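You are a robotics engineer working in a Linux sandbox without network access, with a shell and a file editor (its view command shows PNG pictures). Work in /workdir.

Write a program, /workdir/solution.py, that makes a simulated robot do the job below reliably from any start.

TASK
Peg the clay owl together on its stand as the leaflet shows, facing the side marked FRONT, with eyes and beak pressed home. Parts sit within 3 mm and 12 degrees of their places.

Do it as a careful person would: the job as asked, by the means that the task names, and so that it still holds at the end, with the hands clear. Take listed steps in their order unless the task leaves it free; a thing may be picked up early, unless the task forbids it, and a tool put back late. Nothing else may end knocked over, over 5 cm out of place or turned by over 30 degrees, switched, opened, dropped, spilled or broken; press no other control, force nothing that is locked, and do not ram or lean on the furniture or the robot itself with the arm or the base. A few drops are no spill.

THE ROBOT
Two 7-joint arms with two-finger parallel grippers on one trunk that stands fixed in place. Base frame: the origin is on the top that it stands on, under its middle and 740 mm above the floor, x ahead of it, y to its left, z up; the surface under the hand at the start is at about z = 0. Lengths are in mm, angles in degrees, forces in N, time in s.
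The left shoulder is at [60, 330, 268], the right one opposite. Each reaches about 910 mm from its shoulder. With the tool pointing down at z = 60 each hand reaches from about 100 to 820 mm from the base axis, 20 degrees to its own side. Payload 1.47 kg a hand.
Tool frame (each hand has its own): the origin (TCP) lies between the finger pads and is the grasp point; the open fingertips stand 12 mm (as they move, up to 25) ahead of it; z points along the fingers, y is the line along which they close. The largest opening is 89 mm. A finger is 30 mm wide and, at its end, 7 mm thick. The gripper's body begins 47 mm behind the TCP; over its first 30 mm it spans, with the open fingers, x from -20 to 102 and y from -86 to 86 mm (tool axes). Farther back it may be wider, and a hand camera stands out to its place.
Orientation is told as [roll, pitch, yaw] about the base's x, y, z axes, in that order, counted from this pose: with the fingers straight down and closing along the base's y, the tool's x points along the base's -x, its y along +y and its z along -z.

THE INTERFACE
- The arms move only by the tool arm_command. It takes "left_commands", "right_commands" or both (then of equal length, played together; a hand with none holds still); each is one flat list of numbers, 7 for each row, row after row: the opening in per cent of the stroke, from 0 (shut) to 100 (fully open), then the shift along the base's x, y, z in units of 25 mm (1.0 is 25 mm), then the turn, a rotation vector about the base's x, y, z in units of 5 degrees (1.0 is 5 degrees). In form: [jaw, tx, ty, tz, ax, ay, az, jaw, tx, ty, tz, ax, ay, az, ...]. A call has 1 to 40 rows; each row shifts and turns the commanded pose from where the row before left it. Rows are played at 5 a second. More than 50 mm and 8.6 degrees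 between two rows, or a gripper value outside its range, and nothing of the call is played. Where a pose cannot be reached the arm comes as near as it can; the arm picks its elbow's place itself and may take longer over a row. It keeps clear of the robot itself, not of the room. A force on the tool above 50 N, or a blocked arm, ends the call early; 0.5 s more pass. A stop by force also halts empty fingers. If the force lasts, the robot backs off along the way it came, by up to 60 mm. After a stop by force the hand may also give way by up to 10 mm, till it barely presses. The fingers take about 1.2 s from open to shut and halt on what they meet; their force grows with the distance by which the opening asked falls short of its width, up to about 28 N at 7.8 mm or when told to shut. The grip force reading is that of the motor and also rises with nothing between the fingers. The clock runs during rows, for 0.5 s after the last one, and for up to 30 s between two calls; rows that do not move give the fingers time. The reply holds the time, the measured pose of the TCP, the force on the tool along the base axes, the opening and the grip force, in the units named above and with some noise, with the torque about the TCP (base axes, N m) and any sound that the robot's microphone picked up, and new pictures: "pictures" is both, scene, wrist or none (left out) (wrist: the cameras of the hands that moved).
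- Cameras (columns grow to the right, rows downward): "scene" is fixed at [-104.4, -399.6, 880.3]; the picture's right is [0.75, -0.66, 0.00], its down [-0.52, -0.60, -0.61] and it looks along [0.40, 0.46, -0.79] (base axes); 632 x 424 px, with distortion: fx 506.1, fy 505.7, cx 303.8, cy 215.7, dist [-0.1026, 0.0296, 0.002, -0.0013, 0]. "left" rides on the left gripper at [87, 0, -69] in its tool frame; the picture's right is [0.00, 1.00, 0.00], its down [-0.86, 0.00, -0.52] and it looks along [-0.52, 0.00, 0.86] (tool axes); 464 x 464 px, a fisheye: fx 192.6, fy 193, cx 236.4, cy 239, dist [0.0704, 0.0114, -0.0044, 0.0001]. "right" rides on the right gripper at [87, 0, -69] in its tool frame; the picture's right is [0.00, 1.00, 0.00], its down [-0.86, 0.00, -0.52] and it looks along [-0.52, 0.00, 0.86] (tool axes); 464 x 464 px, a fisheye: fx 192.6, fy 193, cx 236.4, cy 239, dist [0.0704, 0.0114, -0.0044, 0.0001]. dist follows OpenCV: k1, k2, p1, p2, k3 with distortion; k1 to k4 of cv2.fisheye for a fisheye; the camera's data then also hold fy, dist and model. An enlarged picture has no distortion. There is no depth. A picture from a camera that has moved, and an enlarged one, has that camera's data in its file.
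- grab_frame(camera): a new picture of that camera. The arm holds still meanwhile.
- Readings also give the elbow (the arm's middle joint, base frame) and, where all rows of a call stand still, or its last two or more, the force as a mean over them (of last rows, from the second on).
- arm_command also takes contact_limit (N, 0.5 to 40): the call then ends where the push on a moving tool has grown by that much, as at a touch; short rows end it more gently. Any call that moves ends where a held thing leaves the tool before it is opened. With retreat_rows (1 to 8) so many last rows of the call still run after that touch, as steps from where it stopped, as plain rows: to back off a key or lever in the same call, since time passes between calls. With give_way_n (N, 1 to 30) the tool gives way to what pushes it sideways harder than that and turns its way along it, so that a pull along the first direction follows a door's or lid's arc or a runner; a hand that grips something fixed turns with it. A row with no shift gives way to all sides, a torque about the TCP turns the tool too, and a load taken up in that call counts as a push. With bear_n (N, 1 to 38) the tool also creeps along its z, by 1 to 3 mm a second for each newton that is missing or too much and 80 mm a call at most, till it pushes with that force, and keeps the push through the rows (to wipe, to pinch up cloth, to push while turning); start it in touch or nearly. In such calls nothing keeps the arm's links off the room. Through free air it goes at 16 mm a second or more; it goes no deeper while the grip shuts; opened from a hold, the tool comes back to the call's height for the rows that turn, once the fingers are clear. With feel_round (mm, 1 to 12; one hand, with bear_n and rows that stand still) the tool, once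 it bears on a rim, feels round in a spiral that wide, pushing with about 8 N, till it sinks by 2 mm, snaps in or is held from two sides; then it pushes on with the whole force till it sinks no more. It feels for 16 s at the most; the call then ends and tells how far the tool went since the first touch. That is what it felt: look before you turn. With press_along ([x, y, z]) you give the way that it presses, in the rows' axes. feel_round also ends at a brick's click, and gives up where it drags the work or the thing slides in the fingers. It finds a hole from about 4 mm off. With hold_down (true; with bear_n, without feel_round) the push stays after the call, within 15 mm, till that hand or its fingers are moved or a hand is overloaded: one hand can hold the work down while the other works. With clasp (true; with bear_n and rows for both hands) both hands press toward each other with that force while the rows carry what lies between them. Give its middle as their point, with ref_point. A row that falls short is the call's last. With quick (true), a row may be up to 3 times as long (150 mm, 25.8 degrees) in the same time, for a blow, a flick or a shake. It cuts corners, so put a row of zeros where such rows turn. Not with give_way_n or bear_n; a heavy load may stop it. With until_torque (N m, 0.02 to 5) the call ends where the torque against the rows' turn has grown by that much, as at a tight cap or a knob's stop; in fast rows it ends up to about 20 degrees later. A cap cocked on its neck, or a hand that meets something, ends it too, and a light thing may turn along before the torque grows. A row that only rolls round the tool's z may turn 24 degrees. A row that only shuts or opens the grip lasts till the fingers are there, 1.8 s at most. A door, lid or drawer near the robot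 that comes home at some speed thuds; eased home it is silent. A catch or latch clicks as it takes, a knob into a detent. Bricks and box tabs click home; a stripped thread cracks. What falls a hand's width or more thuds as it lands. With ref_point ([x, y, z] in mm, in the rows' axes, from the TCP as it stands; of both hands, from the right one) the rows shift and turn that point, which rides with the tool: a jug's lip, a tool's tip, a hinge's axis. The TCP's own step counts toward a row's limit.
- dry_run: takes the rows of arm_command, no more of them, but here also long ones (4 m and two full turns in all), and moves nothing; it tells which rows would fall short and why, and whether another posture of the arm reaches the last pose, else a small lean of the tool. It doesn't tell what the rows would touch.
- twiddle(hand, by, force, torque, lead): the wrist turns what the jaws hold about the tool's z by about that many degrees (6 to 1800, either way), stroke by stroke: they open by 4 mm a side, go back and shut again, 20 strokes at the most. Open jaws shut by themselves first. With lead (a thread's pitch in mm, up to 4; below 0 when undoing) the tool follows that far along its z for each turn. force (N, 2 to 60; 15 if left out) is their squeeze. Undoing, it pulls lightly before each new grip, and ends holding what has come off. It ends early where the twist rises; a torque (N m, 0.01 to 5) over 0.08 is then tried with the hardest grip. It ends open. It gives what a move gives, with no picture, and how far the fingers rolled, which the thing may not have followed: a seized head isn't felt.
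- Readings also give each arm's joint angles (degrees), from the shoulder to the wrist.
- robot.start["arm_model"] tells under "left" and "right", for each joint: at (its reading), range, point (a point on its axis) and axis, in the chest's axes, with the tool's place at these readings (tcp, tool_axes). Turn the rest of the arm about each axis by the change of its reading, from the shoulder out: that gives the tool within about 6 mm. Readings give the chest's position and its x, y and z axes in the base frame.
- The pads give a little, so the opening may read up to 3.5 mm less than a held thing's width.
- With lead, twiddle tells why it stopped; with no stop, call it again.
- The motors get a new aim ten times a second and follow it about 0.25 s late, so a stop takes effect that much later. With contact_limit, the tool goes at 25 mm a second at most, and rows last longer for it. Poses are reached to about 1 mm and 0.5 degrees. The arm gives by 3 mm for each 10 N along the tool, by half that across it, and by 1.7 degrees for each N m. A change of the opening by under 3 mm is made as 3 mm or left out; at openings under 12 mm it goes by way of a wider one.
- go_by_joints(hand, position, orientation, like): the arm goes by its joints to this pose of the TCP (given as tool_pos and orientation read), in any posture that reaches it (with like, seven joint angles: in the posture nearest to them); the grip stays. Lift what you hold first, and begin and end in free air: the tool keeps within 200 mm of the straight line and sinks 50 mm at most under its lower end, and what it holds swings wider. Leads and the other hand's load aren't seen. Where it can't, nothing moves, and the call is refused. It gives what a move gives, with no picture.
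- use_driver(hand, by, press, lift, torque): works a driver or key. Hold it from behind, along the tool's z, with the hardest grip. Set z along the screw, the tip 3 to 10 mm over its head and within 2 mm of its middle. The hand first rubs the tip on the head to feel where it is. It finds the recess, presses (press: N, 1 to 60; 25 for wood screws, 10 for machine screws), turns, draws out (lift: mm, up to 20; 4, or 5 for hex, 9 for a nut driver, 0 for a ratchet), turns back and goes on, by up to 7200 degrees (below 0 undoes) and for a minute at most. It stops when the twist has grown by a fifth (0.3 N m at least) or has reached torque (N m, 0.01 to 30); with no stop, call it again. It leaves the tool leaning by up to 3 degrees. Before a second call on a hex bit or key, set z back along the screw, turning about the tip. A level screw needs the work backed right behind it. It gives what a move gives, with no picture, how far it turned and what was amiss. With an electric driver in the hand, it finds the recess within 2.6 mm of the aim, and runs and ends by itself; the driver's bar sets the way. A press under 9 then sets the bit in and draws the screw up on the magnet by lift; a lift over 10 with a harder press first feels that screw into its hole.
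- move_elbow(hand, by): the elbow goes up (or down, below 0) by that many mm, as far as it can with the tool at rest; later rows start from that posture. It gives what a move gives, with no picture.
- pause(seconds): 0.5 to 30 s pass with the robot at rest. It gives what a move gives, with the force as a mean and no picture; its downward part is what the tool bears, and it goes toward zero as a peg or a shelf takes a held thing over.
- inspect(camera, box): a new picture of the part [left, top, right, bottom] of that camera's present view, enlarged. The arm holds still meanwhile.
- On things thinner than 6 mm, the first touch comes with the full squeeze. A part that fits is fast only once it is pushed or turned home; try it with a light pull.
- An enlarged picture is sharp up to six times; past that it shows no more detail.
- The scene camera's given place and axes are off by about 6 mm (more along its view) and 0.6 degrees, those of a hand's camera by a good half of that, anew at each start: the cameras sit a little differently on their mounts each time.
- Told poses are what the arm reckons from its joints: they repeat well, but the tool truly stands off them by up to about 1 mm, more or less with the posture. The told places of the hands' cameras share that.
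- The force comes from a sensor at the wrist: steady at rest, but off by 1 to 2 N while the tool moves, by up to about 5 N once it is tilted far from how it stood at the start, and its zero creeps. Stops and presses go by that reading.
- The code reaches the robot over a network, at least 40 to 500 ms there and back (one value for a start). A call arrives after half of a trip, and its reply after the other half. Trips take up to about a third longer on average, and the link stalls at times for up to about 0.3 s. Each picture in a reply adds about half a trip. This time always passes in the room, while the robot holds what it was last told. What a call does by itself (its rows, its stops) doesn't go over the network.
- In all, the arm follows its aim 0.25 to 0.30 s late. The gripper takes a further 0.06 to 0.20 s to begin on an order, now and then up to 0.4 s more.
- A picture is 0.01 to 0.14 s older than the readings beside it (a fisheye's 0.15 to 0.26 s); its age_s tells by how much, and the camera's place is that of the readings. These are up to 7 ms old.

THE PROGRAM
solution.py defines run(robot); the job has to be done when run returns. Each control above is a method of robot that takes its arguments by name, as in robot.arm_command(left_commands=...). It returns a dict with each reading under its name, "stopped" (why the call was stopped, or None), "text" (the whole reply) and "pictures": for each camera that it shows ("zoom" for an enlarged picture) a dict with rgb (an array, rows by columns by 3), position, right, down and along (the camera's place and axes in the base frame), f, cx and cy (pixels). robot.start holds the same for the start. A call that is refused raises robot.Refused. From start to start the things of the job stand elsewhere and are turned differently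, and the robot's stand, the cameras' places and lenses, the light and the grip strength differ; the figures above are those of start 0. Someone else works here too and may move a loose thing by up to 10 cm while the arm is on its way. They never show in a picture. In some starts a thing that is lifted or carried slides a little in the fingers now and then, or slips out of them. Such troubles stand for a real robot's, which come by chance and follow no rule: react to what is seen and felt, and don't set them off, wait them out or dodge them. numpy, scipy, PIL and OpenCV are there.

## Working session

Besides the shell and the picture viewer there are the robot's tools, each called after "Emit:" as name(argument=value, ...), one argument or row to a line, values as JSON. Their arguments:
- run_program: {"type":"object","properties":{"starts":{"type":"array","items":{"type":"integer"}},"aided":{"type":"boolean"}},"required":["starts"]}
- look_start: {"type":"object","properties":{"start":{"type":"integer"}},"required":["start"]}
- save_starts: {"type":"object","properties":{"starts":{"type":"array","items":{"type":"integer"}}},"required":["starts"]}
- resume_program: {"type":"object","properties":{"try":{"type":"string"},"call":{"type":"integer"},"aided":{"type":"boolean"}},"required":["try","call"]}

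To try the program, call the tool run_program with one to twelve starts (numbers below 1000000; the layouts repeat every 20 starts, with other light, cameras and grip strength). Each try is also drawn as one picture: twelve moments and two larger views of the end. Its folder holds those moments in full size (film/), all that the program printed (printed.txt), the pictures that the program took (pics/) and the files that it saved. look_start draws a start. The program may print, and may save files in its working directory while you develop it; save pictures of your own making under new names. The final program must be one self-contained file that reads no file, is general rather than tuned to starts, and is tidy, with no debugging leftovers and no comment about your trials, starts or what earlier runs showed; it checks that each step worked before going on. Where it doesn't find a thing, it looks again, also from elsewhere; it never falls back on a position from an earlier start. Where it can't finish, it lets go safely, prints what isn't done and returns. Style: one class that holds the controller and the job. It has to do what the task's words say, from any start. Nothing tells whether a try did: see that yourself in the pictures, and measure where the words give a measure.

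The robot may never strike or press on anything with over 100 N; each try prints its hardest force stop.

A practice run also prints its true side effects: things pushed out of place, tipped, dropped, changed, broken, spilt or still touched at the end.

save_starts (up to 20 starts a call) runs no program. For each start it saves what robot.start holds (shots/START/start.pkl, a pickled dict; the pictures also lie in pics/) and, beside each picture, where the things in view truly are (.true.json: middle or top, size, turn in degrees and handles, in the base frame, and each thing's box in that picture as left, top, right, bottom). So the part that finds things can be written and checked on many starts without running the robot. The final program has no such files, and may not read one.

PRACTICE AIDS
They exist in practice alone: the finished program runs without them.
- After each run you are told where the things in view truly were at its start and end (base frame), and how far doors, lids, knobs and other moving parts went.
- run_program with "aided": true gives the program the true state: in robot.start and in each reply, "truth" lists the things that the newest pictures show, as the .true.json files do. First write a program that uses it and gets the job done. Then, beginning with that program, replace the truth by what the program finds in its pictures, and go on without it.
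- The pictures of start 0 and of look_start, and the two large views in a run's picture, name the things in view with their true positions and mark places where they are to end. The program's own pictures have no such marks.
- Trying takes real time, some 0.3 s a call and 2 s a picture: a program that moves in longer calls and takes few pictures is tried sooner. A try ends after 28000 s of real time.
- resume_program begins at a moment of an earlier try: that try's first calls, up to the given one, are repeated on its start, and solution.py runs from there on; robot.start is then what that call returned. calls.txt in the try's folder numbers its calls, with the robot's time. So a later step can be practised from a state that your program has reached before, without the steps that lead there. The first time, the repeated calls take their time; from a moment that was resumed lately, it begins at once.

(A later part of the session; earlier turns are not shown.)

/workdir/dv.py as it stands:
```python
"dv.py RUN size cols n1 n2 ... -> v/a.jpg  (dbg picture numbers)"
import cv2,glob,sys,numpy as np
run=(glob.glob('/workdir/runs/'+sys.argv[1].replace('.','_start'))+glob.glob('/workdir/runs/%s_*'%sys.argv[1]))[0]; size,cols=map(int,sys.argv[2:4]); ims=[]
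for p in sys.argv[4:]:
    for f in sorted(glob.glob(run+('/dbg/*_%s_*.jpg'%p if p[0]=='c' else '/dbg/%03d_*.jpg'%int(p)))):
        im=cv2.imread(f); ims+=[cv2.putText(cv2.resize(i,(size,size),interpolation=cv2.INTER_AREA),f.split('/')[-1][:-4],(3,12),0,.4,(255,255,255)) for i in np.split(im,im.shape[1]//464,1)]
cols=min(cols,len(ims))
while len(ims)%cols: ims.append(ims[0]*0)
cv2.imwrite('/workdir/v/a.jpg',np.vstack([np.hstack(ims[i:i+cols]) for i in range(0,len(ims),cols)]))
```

```bash
cd /workdir; sed -n 136,200p runs/032_start508/log.txt | cut -c1-220
```

```text
 816 c386   refit head 1 [(1.0, 258)] [ 0.1   0.18 -0.07] 0.11710103834614825
 818 c388   down [0.47 0.3  0.18] [-0.4, -0.3, 1.6]
 819 c389   width 55.6 [-0.2, -0.5, 1.7] 27.5
 824 c392   refit head 1 [(0.9, 254)] [-0.07 -0.44  0.08] 0.06867912564942061
 824 c392 INJECT head [229.7  318.23 132.56]
 825 c393 SOUND heard 'thud'
 827 c394 LOST head 0.0
 827 c394 forget head
 853 c406 spots [(array([246., 438.,  10.]), 'grey', 1356, 2), (array([ -30., -342.,   10.]), 'grey', 94, 1), (array([ 262., -239.,   22.]), 'grey', 517, 2), (array([ 286., -183.,   10.]), 'grey', 269, 1), (array([ 288.,
 861 c410 examine [246.05 438.32  10.  ] grey 1356 2 ('head', 0.96, array([245.87, 435.57,  26.37]), 89, 4.5)
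 870 c410 PLAN head left lay 21.1 [245.87 435.57  26.37] tilts [31.0] origin [17.75 -0.   -0.64] 56
 881 c416   refit head 1 [(0.87, 233)] [0.38 0.14 0.48] 0.4352533016690643
 884 c418   down [-0.45  0.43 -0.1 ] [-0.8, -2.3, -4.0]
 885 c419   width 55.6 [-0.7, -2.2, -3.7] 27.4
 889 c422   refit head 1 [(0.6, 237)] [ 0.46  0.74 -0.13] 1.5314182918945927
 895 c422   deliver left None ('PASS', 3.0)
 925 c431   sought 0.64 0.3
 925 c431   refit head 2 [(0.64, 447)] [-0.1   0.04  0.16] 0.8175948633716718
 929 c432   down [0.56 0.52 0.08] [0.1, -1.2, 0.2]
 932 c433   width 42.8 [-4.6, -5.4, 0.3] 27.7
 941 c437   refit head 1 [(0.64, 212)] [ 0.47 -0.1   0.06] 2.975728741727528
 942 c437   deliver right (1.0, array([ 0.05,  0.  , -1.  ])) None
 978 c446   refit head 2 [(0.84, 321), (0.95, 73)] [ 1.6  -0.13  0.16] 2.2142062507532487
 978 c446   off [ 1.08 -0.36  6.43] 2.006533959341552 gap 4.0
 985 c448 no route left 205 9
 997 c451   refit head 3 [(0.82, 474), (0.94, 81)] [-0.02 -0.2  -0.24] 0.13383330627672596
 998 c451   off [0.03 0.49 0.05] 0.6389096744053725 gap 4.0
1005 c453   push 5 [0.09 0.13 0.01] [-0.4 -0.7  1.1] 42.8
1011 c458   sought 0.68 0.68
1011 c458   refit head 2 [(0.68, 437), (0.97, 62)] [-0.   -0.04 -0.08] 0.412280894612969
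1011 c458   SEATED head [ 0.07  0.02 -0.02] 0.6288968164252974
1011 c458 ==== STEP 7 eye clock 1103.8
1040 c458 PLAN eye left direct 7.5 [ 216.8 -198.3   21.1] tilts [30.0, 69.0] origin [-13.5   -0.    27.17] 21
1058 c466   refit eye 1 [(0.99, 178)] [0.96 0.33 0.08] 0.02435660589741022
1060 c468   down [-0.02 -0.11  0.23] [-0.4, -1.1, -3.0]
1062 c469   width 21.2 [-0.1, -1.4, -2.4] 27.4
1065 c471   load 0.26
1068 c474   refit eye 1 [(0.99, 201)] [-0.09  0.24 -0.02] 0.24111872100777215
1068 c474   deliver left (0.6, array([ 0.86,  0.35, -0.36])) None
1091 c483   refit eye 2 [(0.75, 332), (0.63, 279)] [-0.07 -0.32  0.64] 1.2335654671465819
1091 c483   off [-0.01 -0.73  6.32] 0.9810291380265987 gap 3.0
1107 c488   refit eye 3 [(0.81, 422), (0.67, 480)] [ 0.28  0.04 -0.1 ] 0.9577386455552281
1107 c488   off [0.52 0.56 0.94] 0.35042365451891416 gap 3.1
1111 c490 STOP stopped in row 3 (left hand): the force on the tool changed by as much as was asked; the c
1111 c490   push 5 [ 0.36 -0.31 16.36] [-0.7  2.6 -1. ] 21.2
1114 c491   lean [0.47 0.26 3.21] [-0.07, -0.14, -0.28]
1119 c494 STOP stopped in row 3 (left hand): the force on the tool changed by as much as was asked; the c
1119 c494   push 5 [-0.87  0.66 16.16] [-0.3  2.1 -0.9] 21.2
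1121 c495   lean [1.05 1.53 5.43] [-0.07, -0.17, -0.23]
1126 c498 STOP stopped in row 3 (left hand): the force on the tool changed by as much as was asked; the c
1126 c498   push 5 [ 0.27  1.1  15.78] [-0.4  2.3 -0.8] 21.2
1128 c499   lean [0.95 1.53 5.43] [-0.07, -0.19, -0.25]
1133 c502 STOP stopped in row 4 (left hand): the force on the tool changed by as much as was asked; the c
1133 c502   push 5 [ 1.27  1.19 15.89] [-0.7  2.5 -0.7] 21.2
1135 c503   lean [0.95 1.14 5.02] [-0.07, -0.17, -0.21]
1140 c506 STOP stopped in row 4 (left hand): the force on the tool changed by as much as was asked; the c
1140 c506   push 5 [ 1.64  3.07 15.42] [-0.4  2.2 -0.9] 21.2
1142 c507   lean [1.25 1.93 5.34] [-0.07, -0.17, -0.23]
1147 c510 STOP stopped in row 4 (left hand): the force on the tool changed by as much as was asked; the c
1147 c510   push 5 [ 2.87  2.4  15.42] [-0.5  2.4 -0.7] 21.2
1150 c511   lean [1.05 1.44 5.23] [-0.07, -0.18, -0.22]
1154 c514 STOP stopped in row 4 (left hand): the force on the tool changed by as much as was asked; the c
1154 c514   push 5 [ 2.15  3.97 15.03] [-0.5  2.6 -0.8] 21.2
1157 c515   lean [0.95 1.74 5.13] [-0.09, -0.18, -0.27]
1161 c518 STOP stopped in row 3 (left hand): the force on the tool changed by as much as was asked; the c
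```

```bash
cd /workdir; cat src/d_shapes.py; cat src/f_finding.py | sed -n 120,280p
```

```text
def level(x, y, z, yaw=0.0):
    return pose((x, y, z), turn(Z * yaw))


def both_sides(points, colour):
    return [piece(points, colour), piece(points * [-1, 1, 1], colour)]


# A pegged part has its origin at the root of its peg, which points along -z and is widest along x.
# Body, head and stand have theirs at the foot of their axis, and their front toward -x.
FOOT_SEATS = [level(-35, 16 * s, 36.6, -90 - 20 * s) for s in (1, -1)]
TAIL_SEAT = level(34, 0, 36.6, 90)
WING_SEATS = [level(0, 14.5, 56, 180), level(0, -14.5, 56)]
EYE_SEATS = [pose((-19, 11.8 * s, 24.5), turn(-90 * Y)) for s in (1, -1)]
BEAK_SEAT = pose((-19, 0, 9.5), turn(-90 * Y))
TUFT_SEATS = [level(0, 13.5 * s, 40, 90) for s in (1, -1)]
SLOT, BORE = oblong(8.4, 3.4), oblong(8.6, 8.6)
POST_TOP = 121.2
PEG = piece(stack(oblong, (8, 3, 2), (8, 3, -9.85), (5, 1, -12)), "wood")
PIN = piece(stack(ring, (2, 2), (2, -9.15), (0.8, -12)), "wood")
BREAST_DOTS = np.array([(-25.6, y, z) for z, row in ((18.3, [0]), (26.1, [-5.2, 5.2]), (34.5, [-10.5, 0, 10.5]),
                                                     (43, [-5.1, 5.1])) for y in row])
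BREAST_SPAN = np.array([(-27, 0, 33), (-21, -21, 30), (-21, 21, 30)])

# grips: (middle, closing axis, dislike).  rests: turns about x in which a part lies on the table.
BY_PEG = ((0, 0, -6.7), X, 0)
SHAPES = {
    "foot": solid([piece(lump((0, 0.9, 3.9), (8.95, 11.1, 9.1), (2.64, 2.5), floor=0), "orange"),
                   piece(lump((0, -9.2, 2.9), (3.6, 7.65, 4.8), floor=0, count=300), "orange"),
                   *both_sides(lump((5.9, -9.3, 2.9), (3.6, 7.65, 4.8), turned=Z * 17.5, floor=0, count=300), "orange"),
                   PEG],
                  grips=[((0, 0, 5), X, 0), BY_PEG], rests=[39, 155, 168]),
    "tail": solid([piece(lump((0, 0, 13.15), (6.8, 5.9, 18.6), (2, 2.22), floor=0), "brown"),
                   *both_sides(lump((7.57, 0, 13.1), (6.8, 5.9, 18.6), (2, 2.22), Y * 16.75, 0), "brown"), PEG],
                  twins=2, grips=[((0, 0, 22), X, 0), ((0, 0, 14), Y, 0), BY_PEG], rests=[92]),
    "wing": solid([piece(cut(lump((0, -16.55, -14.9), (17.5, 6.8, 22.6), (2.2, 2.2)), Y, -13.1), "brown"),
                   piece(lump((0, -7.6, 3), (11.5, 12.4, 6.05), (2.6, 2.8), floor=0), "brown"),
                   piece(cut(lump((0, -16.55, -32.4), (5.3, 4.1, 14.5), count=300), Y, -13.1), "brown"),
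                   *both_sides(cut(lump((8.3, -16.55, -28.5), (5.3, 4.1, 14.5), turned=Y * 1.5, count=300), Y, -13.1),
                               "brown"), PEG],
                  grips=[((0, -7.6, 3), X, 0), ((0, -16.55, -15), X, 0), ((0, -18, -22), Y, 3), ((0, -8, 4.5), Z, 6)],
                  rests=[-65.5, 90]),
    "tuft": solid([piece(lump((0, 0, 1.9), (7.8, 6.2, 19.1), (1.8, 1.8), floor=0), "brown"), PEG],
                  twins=2, grips=[((0, 0, 7.5), X, 0), ((0, 0, 7.5), Y, 0), BY_PEG], rests=[95]),
    "beak": solid([piece(stack(ring, (6.8, 0), (6.45, 8.7), (0.85, 18.8)), "orange"), PIN],
                  twins=0, grips=[((0, 0, 8.3), X, 0), BY_PEG], rests=[92, 63, 119, 0]),
    "eye": solid([piece(stack(ring, (10.5, 0), (10.55, 8.1), (7.9, 10.2)), "grey"), PIN],
                 [mark(level(0, 0, 10.1), ring(4.8))],
                 twins=0, grips=[((0, 0, 6), X, 0), BY_PEG], rests=[53, 180, 90, 0]),
    "body": solid([piece(cut(lump((0, 0, 28), (25.05, 27.05, 34), (2.7, 2.7), floor=0, count=1500), Z, 55.9), "grey"),
                   piece(stack(ring, (9.5, 50), (9.5, 65.5)), "grey")],
                  [mark(level(0, 0, 65.5), BORE), mark(spin(X * 180), BORE)]
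                  + [mark(seat, SLOT) for seat in WING_SEATS],
                  grips=[((0, 0, 29), X, 1), ((0, 0, 29), Y, 0)], rests=[0, 90, -90]),
    "head": solid([piece(cut(cut(lump((0, 0, 20.5), (24, 28, 23.4), (3, 3), floor=0, count=1500), Z, 39.95), -X, 19),
                         "grey")],
                  [mark(spin(X * 180), BORE)] + [mark(seat, SLOT) for seat in TUFT_SEATS]
                  + [mark(seat, ring(2.3)) for seat in EYE_SEATS + [BEAK_SEAT]],
                  grips=[((0, 0, 20.5), Y, 0), ((2.5, 0, 20.5), X, 0)], rests=[0, 90, -90, 180]),
    "stand": solid([piece(stack(oblong, (150, 150, 0), (150, 150, 17.8), (146.5, 146.5, 20)), "grey"),
                    piece(stack(oblong, (8.05, 8.05, 25), (8.05, 8.05, POST_TOP - 5), (2.95, 2.95, POST_TOP)), "grey"),
                    piece(cut(lump((0, 0, 28), (62, 62, 10), (2.5, 3)), Z, 36.6), None),
                    piece(corners((-12, -97, 0), (12, 97, 3.5)), None),
                    piece(corners((-5, -92, 0), (5, 92, 7.5)), None)],
                   [mark(seat, SLOT) for seat in FOOT_SEATS + [TAIL_SEAT]]),
    "low block": solid([piece(corners((-47.5, -100, 0), (47.5, 100, 22)), "wood")], twins=2),
    "tall block": solid([piece(corners((-37.5, -50, 0), (37.5, 50, 4)), "wood"),
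                         piece(corners((-4.7, -50, 0), (19.3, 50, 54)), "wood")],
                        [mark(level(2.8, y, 54, 90), SLOT) for y in (-28, 28)]),
    "leaflet": solid([piece(apply(pose((0, 0, 2), turn(Y * 28)), corners((0, -210, 0), (4, 210, 298))), "grey"),
                      piece(corners((6, -210, 0), (193, 210, 3)), None),
                      piece(np.r_[corners((6, -136, 0), (185, 136, 3)), corners((140, -136, 255), (143, 136, 257))],
                            None)]),
}
FINGER_SIDES = solid([piece(corners((-1, -1, -1), (1, 1, 1)), None)],  # of the wide open hand, facing its camera
                     [mark(pose((15.2, y, 2.1), turn(Y * 90)), oblong(16, 5.2)) for y in (-48.95, 48.95)])
TRUNK = solid([piece(stack(ring, (51, 0), (51, 60)), None), piece(corners((-38, -36, 60), (38, 36, 90)), None),
               piece(corners((-115, -29, 86), (75, 29, 114)), None),
               piece(np.r_[ring(18, 110, 12) + (-6, 0, 0), ring(18, 900, 12) + (-200, 0, 0)], None)]
              + [piece(stack(ring, (radius, 0), (radius, top)) + (60, y, 0), None)
                 for y in (-330, 330) for radius, top in ((66, 22), (50, 200))])
TRUNK_BOXES = [box(np.eye(4), (-115, -45, 0), (62, 45, 114)), box(np.eye(4), (0, -29, 86), (75, 29, 114)),
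               box(pose((-6, 0, 110), turn(-Y * 13.8)), (-20, -20, 0), (20, 20, 900)),
               box(np.eye(4), (-400, -150, 740), (0, 150, 1300))]

# The leaflet's order.  Each part slides so far along its seat's z onto the thing that carries it.
STEPS = [Record(kind=kind, carrier=carrier, seat=seat, slide=slide, taper=2.5 if slide == 12 else 5,
                tight=kind in ("eye", "beak"))
         for kind, carrier, seats, slide in (
    ("foot", "stand", FOOT_SEATS, 12), ("tail", "stand", [TAIL_SEAT], 12), ("body", "stand", [level(0, 0, 36.6)], 84.6),
    ("wing", "body", WING_SEATS, 12), ("head", "stand", [level(0, 0, 102.1)], 19.1), ("eye", "head", EYE_SEATS, 12),
    ("beak", "head", [BEAK_SEAT], 12), ("tuft", "head", TUFT_SEATS, 12)) for seat in seats]
def table_edges(views):
    """The least and greatest x and y of the green top, and whether a wall stands at its left and its right."""
    maps = [from_above(view) for view in views]
    shown = sum(m.shown.astype(int) for m in maps)
    green, grey = (sum(likeness(m.rgb, c) * m.shown for m in maps) > 0.6 * shown + 0.01 for c in ("green", "grey"))
    green = cv2.morphologyEx(green.astype(np.uint8), cv2.MORPH_OPEN, np.ones((9, 9), np.uint8))
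    (top, bottom), (near, far) = (np.flatnonzero(green.sum(axis) > 50)[[0, -1]] for axis in (1, 0))
    walls = [grey[rows, near:far].sum() >= 0.5 * (shown[rows, near:far] > 0).sum()
             for rows in (slice(max(top - 40, 0), top), slice(bottom, bottom + 40))]
    return np.array([[near, bottom], [far, top]]) * [MAP_STEP, -MAP_STEP] + MAP_CORNER, walls


def find_fixture(kind, views, known, edges):
    """The rough pose of a large thing, from the patch that it makes on the green top; None if there is none."""
    z, middle, size, yaws = FOOTPRINTS[kind]
    maps = [from_above(view, z) for view in views]
    shown = [m.shown & ~covered(m, as_solids(known), 0) for m in maps]
    patch = sum((2 * likeness(m.rgb, SHAPES[kind].colour) - 1) * s for m, s in zip(maps, shown)) / (sum(shown) + 0.1)
    reach = int(norm(size) / 2 / MAP_STEP) + 20
    grid = np.dstack(np.meshgrid(*[np.arange(-reach, reach + 1)] * 2)) * [MAP_STEP, -MAP_STEP]
    (near, bottom), (far, top) = ((edges - MAP_CORNER) / [MAP_STEP, -MAP_STEP]).astype(int)
    found = []
    for yaw in yaws:
        local = grid @ turn(Z * yaw)[:2, :2]
        out = (np.abs(local - (middle, 0)) - np.array(size) / 2).max(-1)
        inside, around = out < 0, (out > 0) & (out < 25)
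        if kind == "leaflet":
            around = around * np.where(local[..., 0] < 0, 1, 3 * (local[..., 0] < size[0]))
        score = cv2.filter2D(np.float32(patch), -1, np.float32(inside / inside.sum() - around / around.sum()))
        _, best, _, place = cv2.minMaxLoc(score[top:bottom, near:far - 30])
        found.append((best, *(np.add(place, (near, top)) * [MAP_STEP, -MAP_STEP] + MAP_CORNER), 0, yaw))
    return level(*max(found)[1:]) if max(found)[0] > 0.7 else None


def blobs(view, mask, z):
    """The connected parts of a mask: each one's line of sight, and its place and area if it is at height z."""
    _, labels, stats, centres = cv2.connectedComponentsWithStats(
        cv2.morphologyEx(mask.astype(np.uint8), cv2.MORPH_OPEN, np.ones((2, 2), np.uint8)))
    for i in np.flatnonzero(stats[1:, 4] >= 8) + 1:
        place = at_height(view, centres[i], z)[0]
        way = place - view.T[:3, 3]
        area = stats[i, 4] * (norm(way) / view.lens.K[0, 0]) ** 2 * (unit(way) @ view.T[:3, 2]) ** 3
        if 15 < area < 12000:
            yield Record(place=place, area=area, eye=view.T[:3, 3], way=unit(way)), labels == i


def patches(view, known, grown, z=10.0):
    """The patches of clay colour in a view that none of the known things explains."""
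    rgb = cv2.GaussianBlur(view.rgb, (0, 0), 0.8)
    shown = ~covered(view, view.robot, 5) if view.shown is None else view.shown
    red, blue, _ = tints(rgb)
    out = []
    for name, colours in (("red", ("brown", "orange")), ("grey", ("grey",))):
        alike = as_solids(t for t in known if t.shape.colour in colours or t.kind == "leaflet")
        mask = (likeness(rgb, name) > 0.6) & shown & ~covered(view, alike, grown)
        if name == "grey":
            mask &= (red > -0.06) & (blue > -0.09)
        for patch, inside in blobs(view, mask, z):
            if patch.area > 45:
                shade = "orange" if np.median((red + blue)[inside]) < -0.12 else "brown"
                patch.colour = name if name == "grey" else shade
                out.append(patch)
    return out


def specks(view, colour, z):
    """The small dark or wooden spots in a view that have pale clay all round them."""
    rgb, scale = cv2.GaussianBlur(view.rgb, (0, 0), 1.0), view.lens.K[0, 0] / 250
    light, pale = rgb[..., 1], likeness(rgb, "grey")
    wide, outer, inner = (np.ones((int(size * scale) + 2,) * 2, np.uint8) for size in (16, 4, 2))
    if colour == "dark":
        mask = light < 0.45 * cv2.morphologyEx(light, cv2.MORPH_CLOSE, wide)
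    else:
        mask = likeness(rgb, colour) > 0.7
    mask = cv2.morphologyEx(np.uint8(mask), cv2.MORPH_CLOSE, outer) & ~covered(view, view.robot, 3)
    return [speck for speck, inside in blobs(view, mask, z) if speck.area < 130
            and pale[cv2.dilate(np.uint8(inside), outer) > cv2.dilate(np.uint8(inside), inner)].mean() > 0.7]


def eye_signs(views, z):
    """Places where two views agree on what may be an eye's pupil or its pin, with the eye's possible poses."""
    signs = []
    for colour, least, height, tilts in (("dark", 36, 10.5, (0, 53, 90)), ("wood", 15, -6, (180, 90))):
        turns = [turn(Z * yaw) @ turn(X * tilt) for tilt in tilts for yaw in range(0, 360 if tilt % 180 else 1, 24)]
        for first, second in combinations([specks(view, colour, z) for view in views], 2):
            for pair in product(first, second):
                place = crossing(pair)
                if (off_line(pair[0], place) < 1.5 and max(s.area for s in pair) > least
                        and pair[0].way @ pair[1].way < 0.97 and abs(place[2] - z) < 40
                        and all(norm(place - sign.place) > 4 for sign in signs)):
                    signs.append(Record(place=place, poses=[pose(place - height * R[:, 2], R) for R in turns],
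                                        colour="grey", area=350, lines=pair, views=[]))
    return signs


def crossing(lines):
    """The point nearest to the lines of sight of some patches."""
    across = [np.eye(3) - np.outer(p.way, p.way) for p in lines]
    return np.linalg.solve(sum(across) + 1e-3 * np.eye(3),
                           sum(M @ p.eye for M, p in zip(across, lines)) + 1e-3 * lines[0].place)


def off_line(patch, point):
    return norm(np.cross(point - patch.eye, patch.way))


def resting(shape):
    """Attitudes in which a shape is likely to lie."""
    tilts = [turn(X * tilt) for tilt in shape.rests]
    return np.array([turn(Z * yaw) @ R for R in tilts for yaw in range(0, 360, 10)])


def distance_to(solids, points):
    return np.min([np.full(np.shape(points)[:-1], 1e3)]
                  + [piece_distance(p, apply(inverse(T), points)) for T, pieces in solids for p in pieces], 0)


def buried(thing, known):
    """Whether a thing would stick in the table, or deep in the known things."""
    return (lowest(thing.shape, thing.T) < -2.5
            or np.median(distance_to(as_solids(known), apply(thing.T, thing.shape.core))) < 0)


def best_fit(guesses, views, known):
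    """Of some guesses, each a kind of part and its pose, the one that fits the views best."""
    best = None
    for kind, T in guesses:
        thing = new_thing(kind, T)
        adjust([thing], views, known, (2.5, 1.5, 1.0))
        if thing.agreement > 0.3:
            adjust([thing], views, known, (1.0, 1.0, 0.6, 0.4))
        if thing.seen > 45 and (best is None or thing.agreement > best.agreement) and not buried(thing, known):
            best = thing
            if best.agreement > 0.88:
                break
    return best


def first_guesses(kinds, views, known, middle, area, random, like=None):
    """Kinds and poses of parts that roughly match what the views show about a point; like is a likely pose."""
    maps = {}
    for kind in kinds:
        shape = SHAPES[kind]
        if shape.colour not in maps:
            maps[shape.colour] = [edge_map(view, shape.colour, as_solids(known)) for view in views]
        attitudes = np.concatenate([resting(shape)] * 4 + [ATTITUDES])
        if like is not None:
            attitudes = Rotation.from_rotvec(random.normal(0, 0.45, (500, 3))).as_matrix() @ like[:3, :3]
        spread = max(1.0, np.sqrt(area) - shape.reach) / 2
        middles = middle + random.normal(0, 1, (len(attitudes), 3)) * [spread, spread, 1]
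        for _, T in likely_poses(shape, views, maps[shape.colour], middles, attitudes):
            yield kind, T


def breast_contrast(T, view):
    """How much paler the places of the body's dots are than the clay between them; None if they face away."""
    if unit(view.T[:3, 3] - apply(T, BREAST_DOTS[4])) @ -T[:3, 0] < 0.35:
        return None
    places = BREAST_DOTS[[1, 2, 4, 6, 7]] + np.array([(0, 0, 0), (0.8, 0, -6), (0.8, 0, 6)])[:, None]
    dots, below, above = (sample(view.rgb, project(view, apply(T, p))[None])[0, :, 1] for p in places)
    return np.median(dots / np.maximum(below, above))
```

```bash
cd /workdir; python3 dv.py 032.508 400 4 c410 c416 c422 c431 c437 c458; ls runs/032_start508/dbg | head -5; cat rv.py
```

```text
001_c22_calib.jpg
001_c22_calib.pkl
002_c34_lowblock.jpg
002_c34_lowblock.pkl
003_c38_tallblock.jpg
"load saved views of a run: views,things,known = load('014.3','c183')"
from sim import *
def rundir(r): return (glob.glob('/workdir/runs/'+r.replace('.','_start'))+glob.glob('/workdir/runs/%s_*'%r))[0]
def files(r,p='*'): return sorted(glob.glob(rundir(r)+'/dbg/*_%s_*.pkl'%p if p[0]=='c' else rundir(r)+'/dbg/%s.pkl'%p))
def loadf(f):
    d=pickle.load(open(f,'rb'))
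    V=[Record(rgb=np.float32(cv2.imdecode(v['rgb'],1))/.7,T=v['T'],lens=v['lens'],hand=v['hand'],slack=v['slack'],reply=v['reply'],shown=None,robot=robot_solids(v['reply'])+[(np.eye(4),TRUNK.pieces)]) for v in d['views']]
    return V,[new_thing(*t) for t in d['things']],[new_thing(*t) for t in d['known']]
def load(r,p,k=0): return loadf(files(r,p)[k])
def state(r,k='_end'):
    st=pickle.load(open(rundir(r)+'/state%s.pkl'%k,'rb')); n=int(rundir(r).split('start')[-1])%20
    b=OwlBuilder(Fake(n))
    for k,v in st.items(): setattr(b,k,v)
    b.robot.r=dict(st['reply'],stopped=None); b.things=[]
    for kind,T,step,ag in st['things']:
        t=new_thing(kind,T); t.step=None if step is None else STEPS[step]; t.agreement=ag; t.snapped=True; b.things.append(t)
    b.map_obstacles()
    return b
def wire(im,v,solids,col=(0,255,0)):
    for T,ps in solids:
        for p in ps:
            u=project(v,apply(T,p.points))
            cv2.polylines(im,[(cv2.convexHull(u.astype(np.float32))*16).astype(np.int32)],True,col,1,cv2.LINE_AA,4)
    return im
def img(v,g=1.1): return np.clip(v.rgb*g,0,255).astype(np.uint8)
def save(ims,cols=3,size=464):
    ims=[cv2.resize(i,(size,size),interpolation=cv2.INTER_AREA) for i in ims]; cols=min(cols,len(ims))
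    while len(ims)%cols: ims.append(ims[0]*0)
    cv2.imwrite('/workdir/v/a.jpg',np.vstack([np.hstack(ims[i:i+cols]) for i in range(0,len(ims),cols)])[...,::-1])
def holding(r,k,c,hand):
    "builder as it was after the in-hand refit at call c"
    b=state(r,k); V,T,K=load(r,c); b.reply=V[-1].reply; b.robot.r=dict(b.reply,stopped=None)
    t=[x for x in b.things if x.kind==T[0].kind and x.step is None]
    t=max(t,key=lambda x:min(norm(x.T[:3,3]-y.T[:3,3]) for y in K)); t.T=T[0].T; t.grip=inverse(b.tool(hand))@t.T; b.held[hand]=t; b.jaws[hand]=0; b.map_obstacles()
    return b,t
```

View /workdir/v/a.jpg

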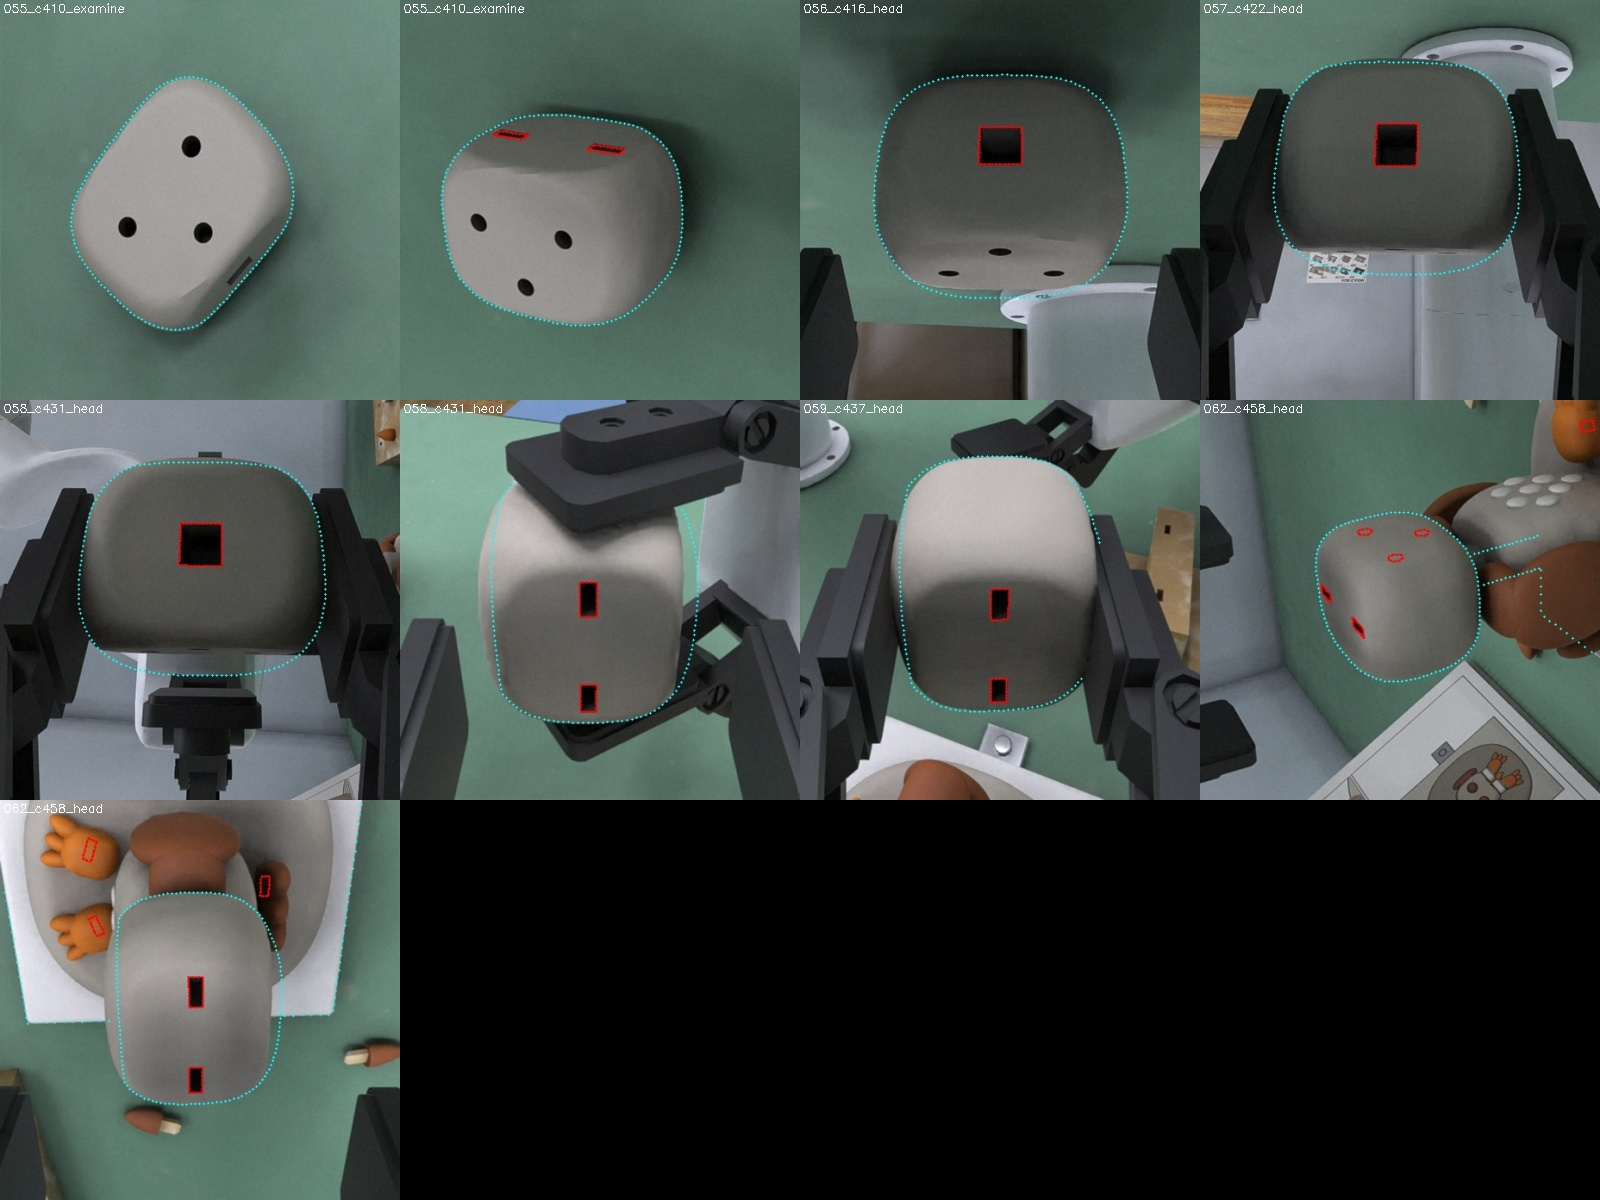

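```bash
cd /workdir; cat src/e_vision.py | sed -n 60,225p
```

```text
def hidden(eye, points, solids, grown=0.4, slack=1.0):
    """Which points the solids, a list of (pose, pieces), hide from the eye."""
    out = np.zeros(len(points), bool)
    length = norm(points - eye)
    for T, pieces in solids:
        into = inverse(T)
        start, ends = apply(into, eye), apply(into, points)
        ways = (ends - start) / length[:, None]
        for part in pieces:
            to = part.middle - start
            if part.colour == "camera" and norm(to) < 70:
                continue
            along = np.clip(ways @ to, 0, length)
            near = ~out & (to @ to - along * (2 * (ways @ to) - along) < (part.reach + grown) ** 2)
            if near.any():
                out[near] = ray_span(part, start, ends[near], grown) < 1 - slack / length[near]
    return out


def outline(shape, T, view, solids=(), spacing=5.0):
    """The visible edge points of a shape at T, in its own axes, with their normals and colours."""
    into = inverse(view.T) @ T
    eye = inverse(into)[:3, 3]
    found = [(np.zeros((0, shape.pieces[0].points.shape[1])), np.zeros((0, 2)), np.zeros(0, "U6"))]
    for part in shape.pieces + shape.marks:
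        if part.colour is None or part.colour == "dark" and unit(eye - part.middle) @ part.normal < 0.2:
            continue
        pixels = to_pixels(view.lens, apply(into, part.points[:, :3]))
        points, normals = rim_points(part.points, pixels, spacing / (2 if part.colour in ("dark", "wood") else 1))
        keep = np.ones(len(points), bool)
        for other in shape.pieces:
            if part.colour == "dark":
                lifted = points[:, :3] + part.normal * 1.5
                if piece_distance(other, part.middle) > 0.5:
                    keep &= ray_span(other, eye, lifted, 1.0) > 1
            elif other is not part:
                keep &= ray_span(other, eye, points[:, :3]) > (1e6 if other.colour == part.colour else 1)
        found.append((points[keep], normals[keep], np.full(keep.sum(), part.colour, "U6")))
    points, normals, colours = map(np.concatenate, zip(*found))
    pixels = to_pixels(view.lens, apply(into, points[:, :3]))
    keep = ((pixels > 4) & (pixels < np.array(view.rgb.shape[1::-1]) - 5)).all(1)
    keep[keep] = ~hidden(view.T[:3, 3], apply(T, points[keep, :3]), solids)
    return points[keep], normals[keep], colours[keep]


def find_edges(view, pixels, normals, colours, reach):
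    """How far along each normal the edge lies in the picture, and how sure that is."""
    steps = np.arange(-reach - 4, reach + 5)
    lines = pixels[:, None] + steps[:, None] * normals[:, None]
    beside = (normals[:, ::-1] * [1, -1])[:, None]
    profile = sum(sample(view.rgb, lines + k * beside) for k in (-1, 0, 1)) / 3
    wide = (profile[:, :-1] + profile[:, 1:]) / 2
    inner, outer = wide[:, :-7], wide[:, 7:]
    slope = norm(profile[:, 2:] - profile[:, :-2])
    peak = slope[:, 3:-3]
    score = np.zeros_like(peak)
    for colour in set(colours):
        k = colours == colour
        if colour == "dark":
            score[k] = ramp(np.log((outer[k, :, 1] + 8) / (profile[k, 2:-6, 1] + 8)), 0.15, 0.6)
        else:
            score[k] = likeness(inner[k], colour) * (1 - 0.7 * likeness(outer[k], colour))
    score *= (peak >= slope[:, 2:-4]) & (peak >= slope[:, 4:-2])
    score *= ramp(peak, 5, 20) * np.sqrt(peak / (peak.max(1, keepdims=True) + 1e-6))
    best = (score * np.exp(-0.7 * (steps[4:-4] / reach) ** 2)).argmax(1)
    rows = np.arange(len(best))
    a, b, c = (slope[rows, best + k] for k in (2, 3, 4))
    return steps[best + 4] + np.clip((c - a) / (4 * b - 2 * a - 2 * c + 1e-6), -0.5, 0.5), score[rows, best]


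def pixel_pull(view, points, normals):
    """Pixels of points in a view without distortion, and how each moves along its normal as its point moves."""
    local = apply(inverse(view.T), points)
    a = np.c_[normals, -(normals * local[:, :2]).sum(1) / local[:, 2]] * (view.lens.K[0, 0] / local[:, 2:])
    return to_pixels(view.lens, local), a @ view.T[:3, :3].T


SIGHTS = all_round(300)
ATTITUDES = np.array([turn_onto(d, Z) for d in all_round(70)])
ATTITUDES = (axis_turns(2, np.radians(np.arange(0, 360, 24)))[:, None] @ ATTITUDES).reshape(-1, 3, 3)


def silhouettes(shape, count=28):
    """For each of SIGHTS, points and normals of the outline of a shape's clay, in its own axes."""
    clay = [p.points for p in shape.pieces if p.colour != "wood"]
    every = np.concatenate(clay)
    out = []
    for sight in SIGHTS:
        axes = turn_onto(Z, sight)[:, :2]
        scale = 90 / shape.reach
        image = np.zeros((200, 200), np.uint8)
        for points in clay:
            flat = (points - shape.middle) @ axes * scale + 100
            cv2.fillConvexPoly(image, cv2.convexHull(flat.round().astype(np.int32)), 1)
        line = max(cv2.findContours(image, cv2.RETR_EXTERNAL, cv2.CHAIN_APPROX_NONE)[0], key=len)[:, 0]
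        i = np.arange(count) * len(line) // count
        normals = unit((line[(i + 4) % len(line)] - line[i - 4])[:, ::-1] * [-1, 1])
        flat = (line[i] - 100) / scale
        depth = ((every - shape.middle) @ sight)[cKDTree((every - shape.middle) @ axes).query(flat)[1]]
        out.append([flat @ axes.T + depth[:, None] * sight, normals @ axes.T])
    return np.array(out, np.float32)


def edge_map(view, colour, solids=()):
    """Per pixel: signed distance to the rim of what has this colour, its direction, and whether bare table shows."""
    smooth = cv2.GaussianBlur(view.rgb, (0, 0), 1.0)
    alike = [(T, pieces) for T, pieces in solids if pieces[0].colour == colour]
    mask = ((likeness(smooth, colour) > 0.5) & ~covered(view, alike, 0.3)).astype(np.uint8)
    if colour == "grey":
        mask = cv2.morphologyEx(mask, cv2.MORPH_OPEN, np.ones((5, 5), np.uint8))
        cv2.drawContours(mask, cv2.findContours(mask, cv2.RETR_EXTERNAL, cv2.CHAIN_APPROX_SIMPLE)[0], -1, 1, -1)
        mask &= likeness(smooth, "green") < 0.5
    distance = (np.minimum(cv2.distanceTransform(1 - mask, cv2.DIST_L2, 5), 500)
                - np.minimum(cv2.distanceTransform(mask, cv2.DIST_L2, 5), 500))
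    slope = unit(np.dstack(np.gradient(cv2.GaussianBlur(distance, (0, 0), 2.0))[::-1]))
    return np.dstack([distance, slope, likeness(smooth, "green")]).astype(np.float32)


def likely_poses(shape, views, maps, middles, attitudes, keep=6):
    """Fits many first guesses to the coloured patches in the views; gives the best distinct poses."""
    if shape.silhouettes is None:
        shape.silhouettes = silhouettes(shape)
    R, t = np.float32(attitudes), np.float32(middles)
    for soft, share in ((6, 1), (5, 1), (4, 0.5), (3, 1), (3, 0.5), (2, 1), (1.5, 0.5), (1, 1), (1, 1), (1, 1)):
        H = np.tile(np.diag([0.3] * 3 + [0.004 * shape.reach ** 2 * 20] * 3), (len(R), 1, 1))
        G, cost = np.zeros((len(R), 6, 1)), np.zeros(len(R))
        for view, edges in zip(views, maps):
            eye = view.T[:3, 3]
            which = (np.einsum("nij,ni->nj", R, eye - t) @ SIGHTS.T).argmax(1)
            arms, normals = np.moveaxis(shape.silhouettes[which] @ R.transpose(0, 2, 1)[:, None], 1, 0)
            seen = sample(edges, project(view, arms + t[:, None]))
            miss = seen[..., 0] * (((t - eye) @ view.T[:3, 2]) / view.lens.K[0, 0])[:, None]
            agree = ramp((seen[..., 1:3] * unit(normals @ view.T[:3, :2])).sum(-1), 0.3, 0.8)
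            bare = seen[..., 3] * (miss > 0)
            cost += (np.minimum(np.abs(miss) + 1.5 * (1 - agree), 1.5) + bare * np.minimum(miss, 4)).mean(1)
            weight = agree * (1 / (1 + (miss / soft) ** 2) + 0.5 * bare / (1 + np.abs(miss) / soft))
            J = np.concatenate([normals, np.cross(arms, normals)], -1)
            Jt = (J * weight[..., None]).transpose(0, 2, 1)
            H += Jt @ J
            G -= Jt @ miss[..., None]
        step = np.linalg.solve(H, G)[..., 0]
        order = np.argsort(cost)[:max(int(share * len(R)), min(len(R), 60))]
        R = np.float32(Rotation.from_rotvec(step[order, 3:]).as_matrix() @ R[order])
        t, cost = np.float32(t + step[:, :3])[order], cost[order] / len(views)
    best = []
    for Rk, tk, ck in zip(Rotation.from_matrix(R).as_matrix(), t, cost):
        T = pose(tk - Rk @ shape.middle, Rk)
        if ck < cost[0] + 0.35 and all(differ(shape, T, B) > 4 for _, B in best):
            best.append((ck, T))
        if len(best) == keep:
            break
    return best


def nearest_twin(shape, T, to):
    """Of the poses that look the same as T, the one that is turned most like another."""
    if shape.twins == 0:
        return pose(T[:3, 3], turn_onto(to[:3, 2], T[:3, 2]) @ to[:3, :3])
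    return min((T @ spin(Z * 360 * k / shape.twins) for k in range(shape.twins)), key=lambda A: apart(A, to)[1])


def differ(shape, A, B):
    """How far, at the most, a shape's points lie apart in two poses."""
    return norm(apply(nearest_twin(shape, A, B), shape.hull) - apply(B, shape.hull)).max()
```

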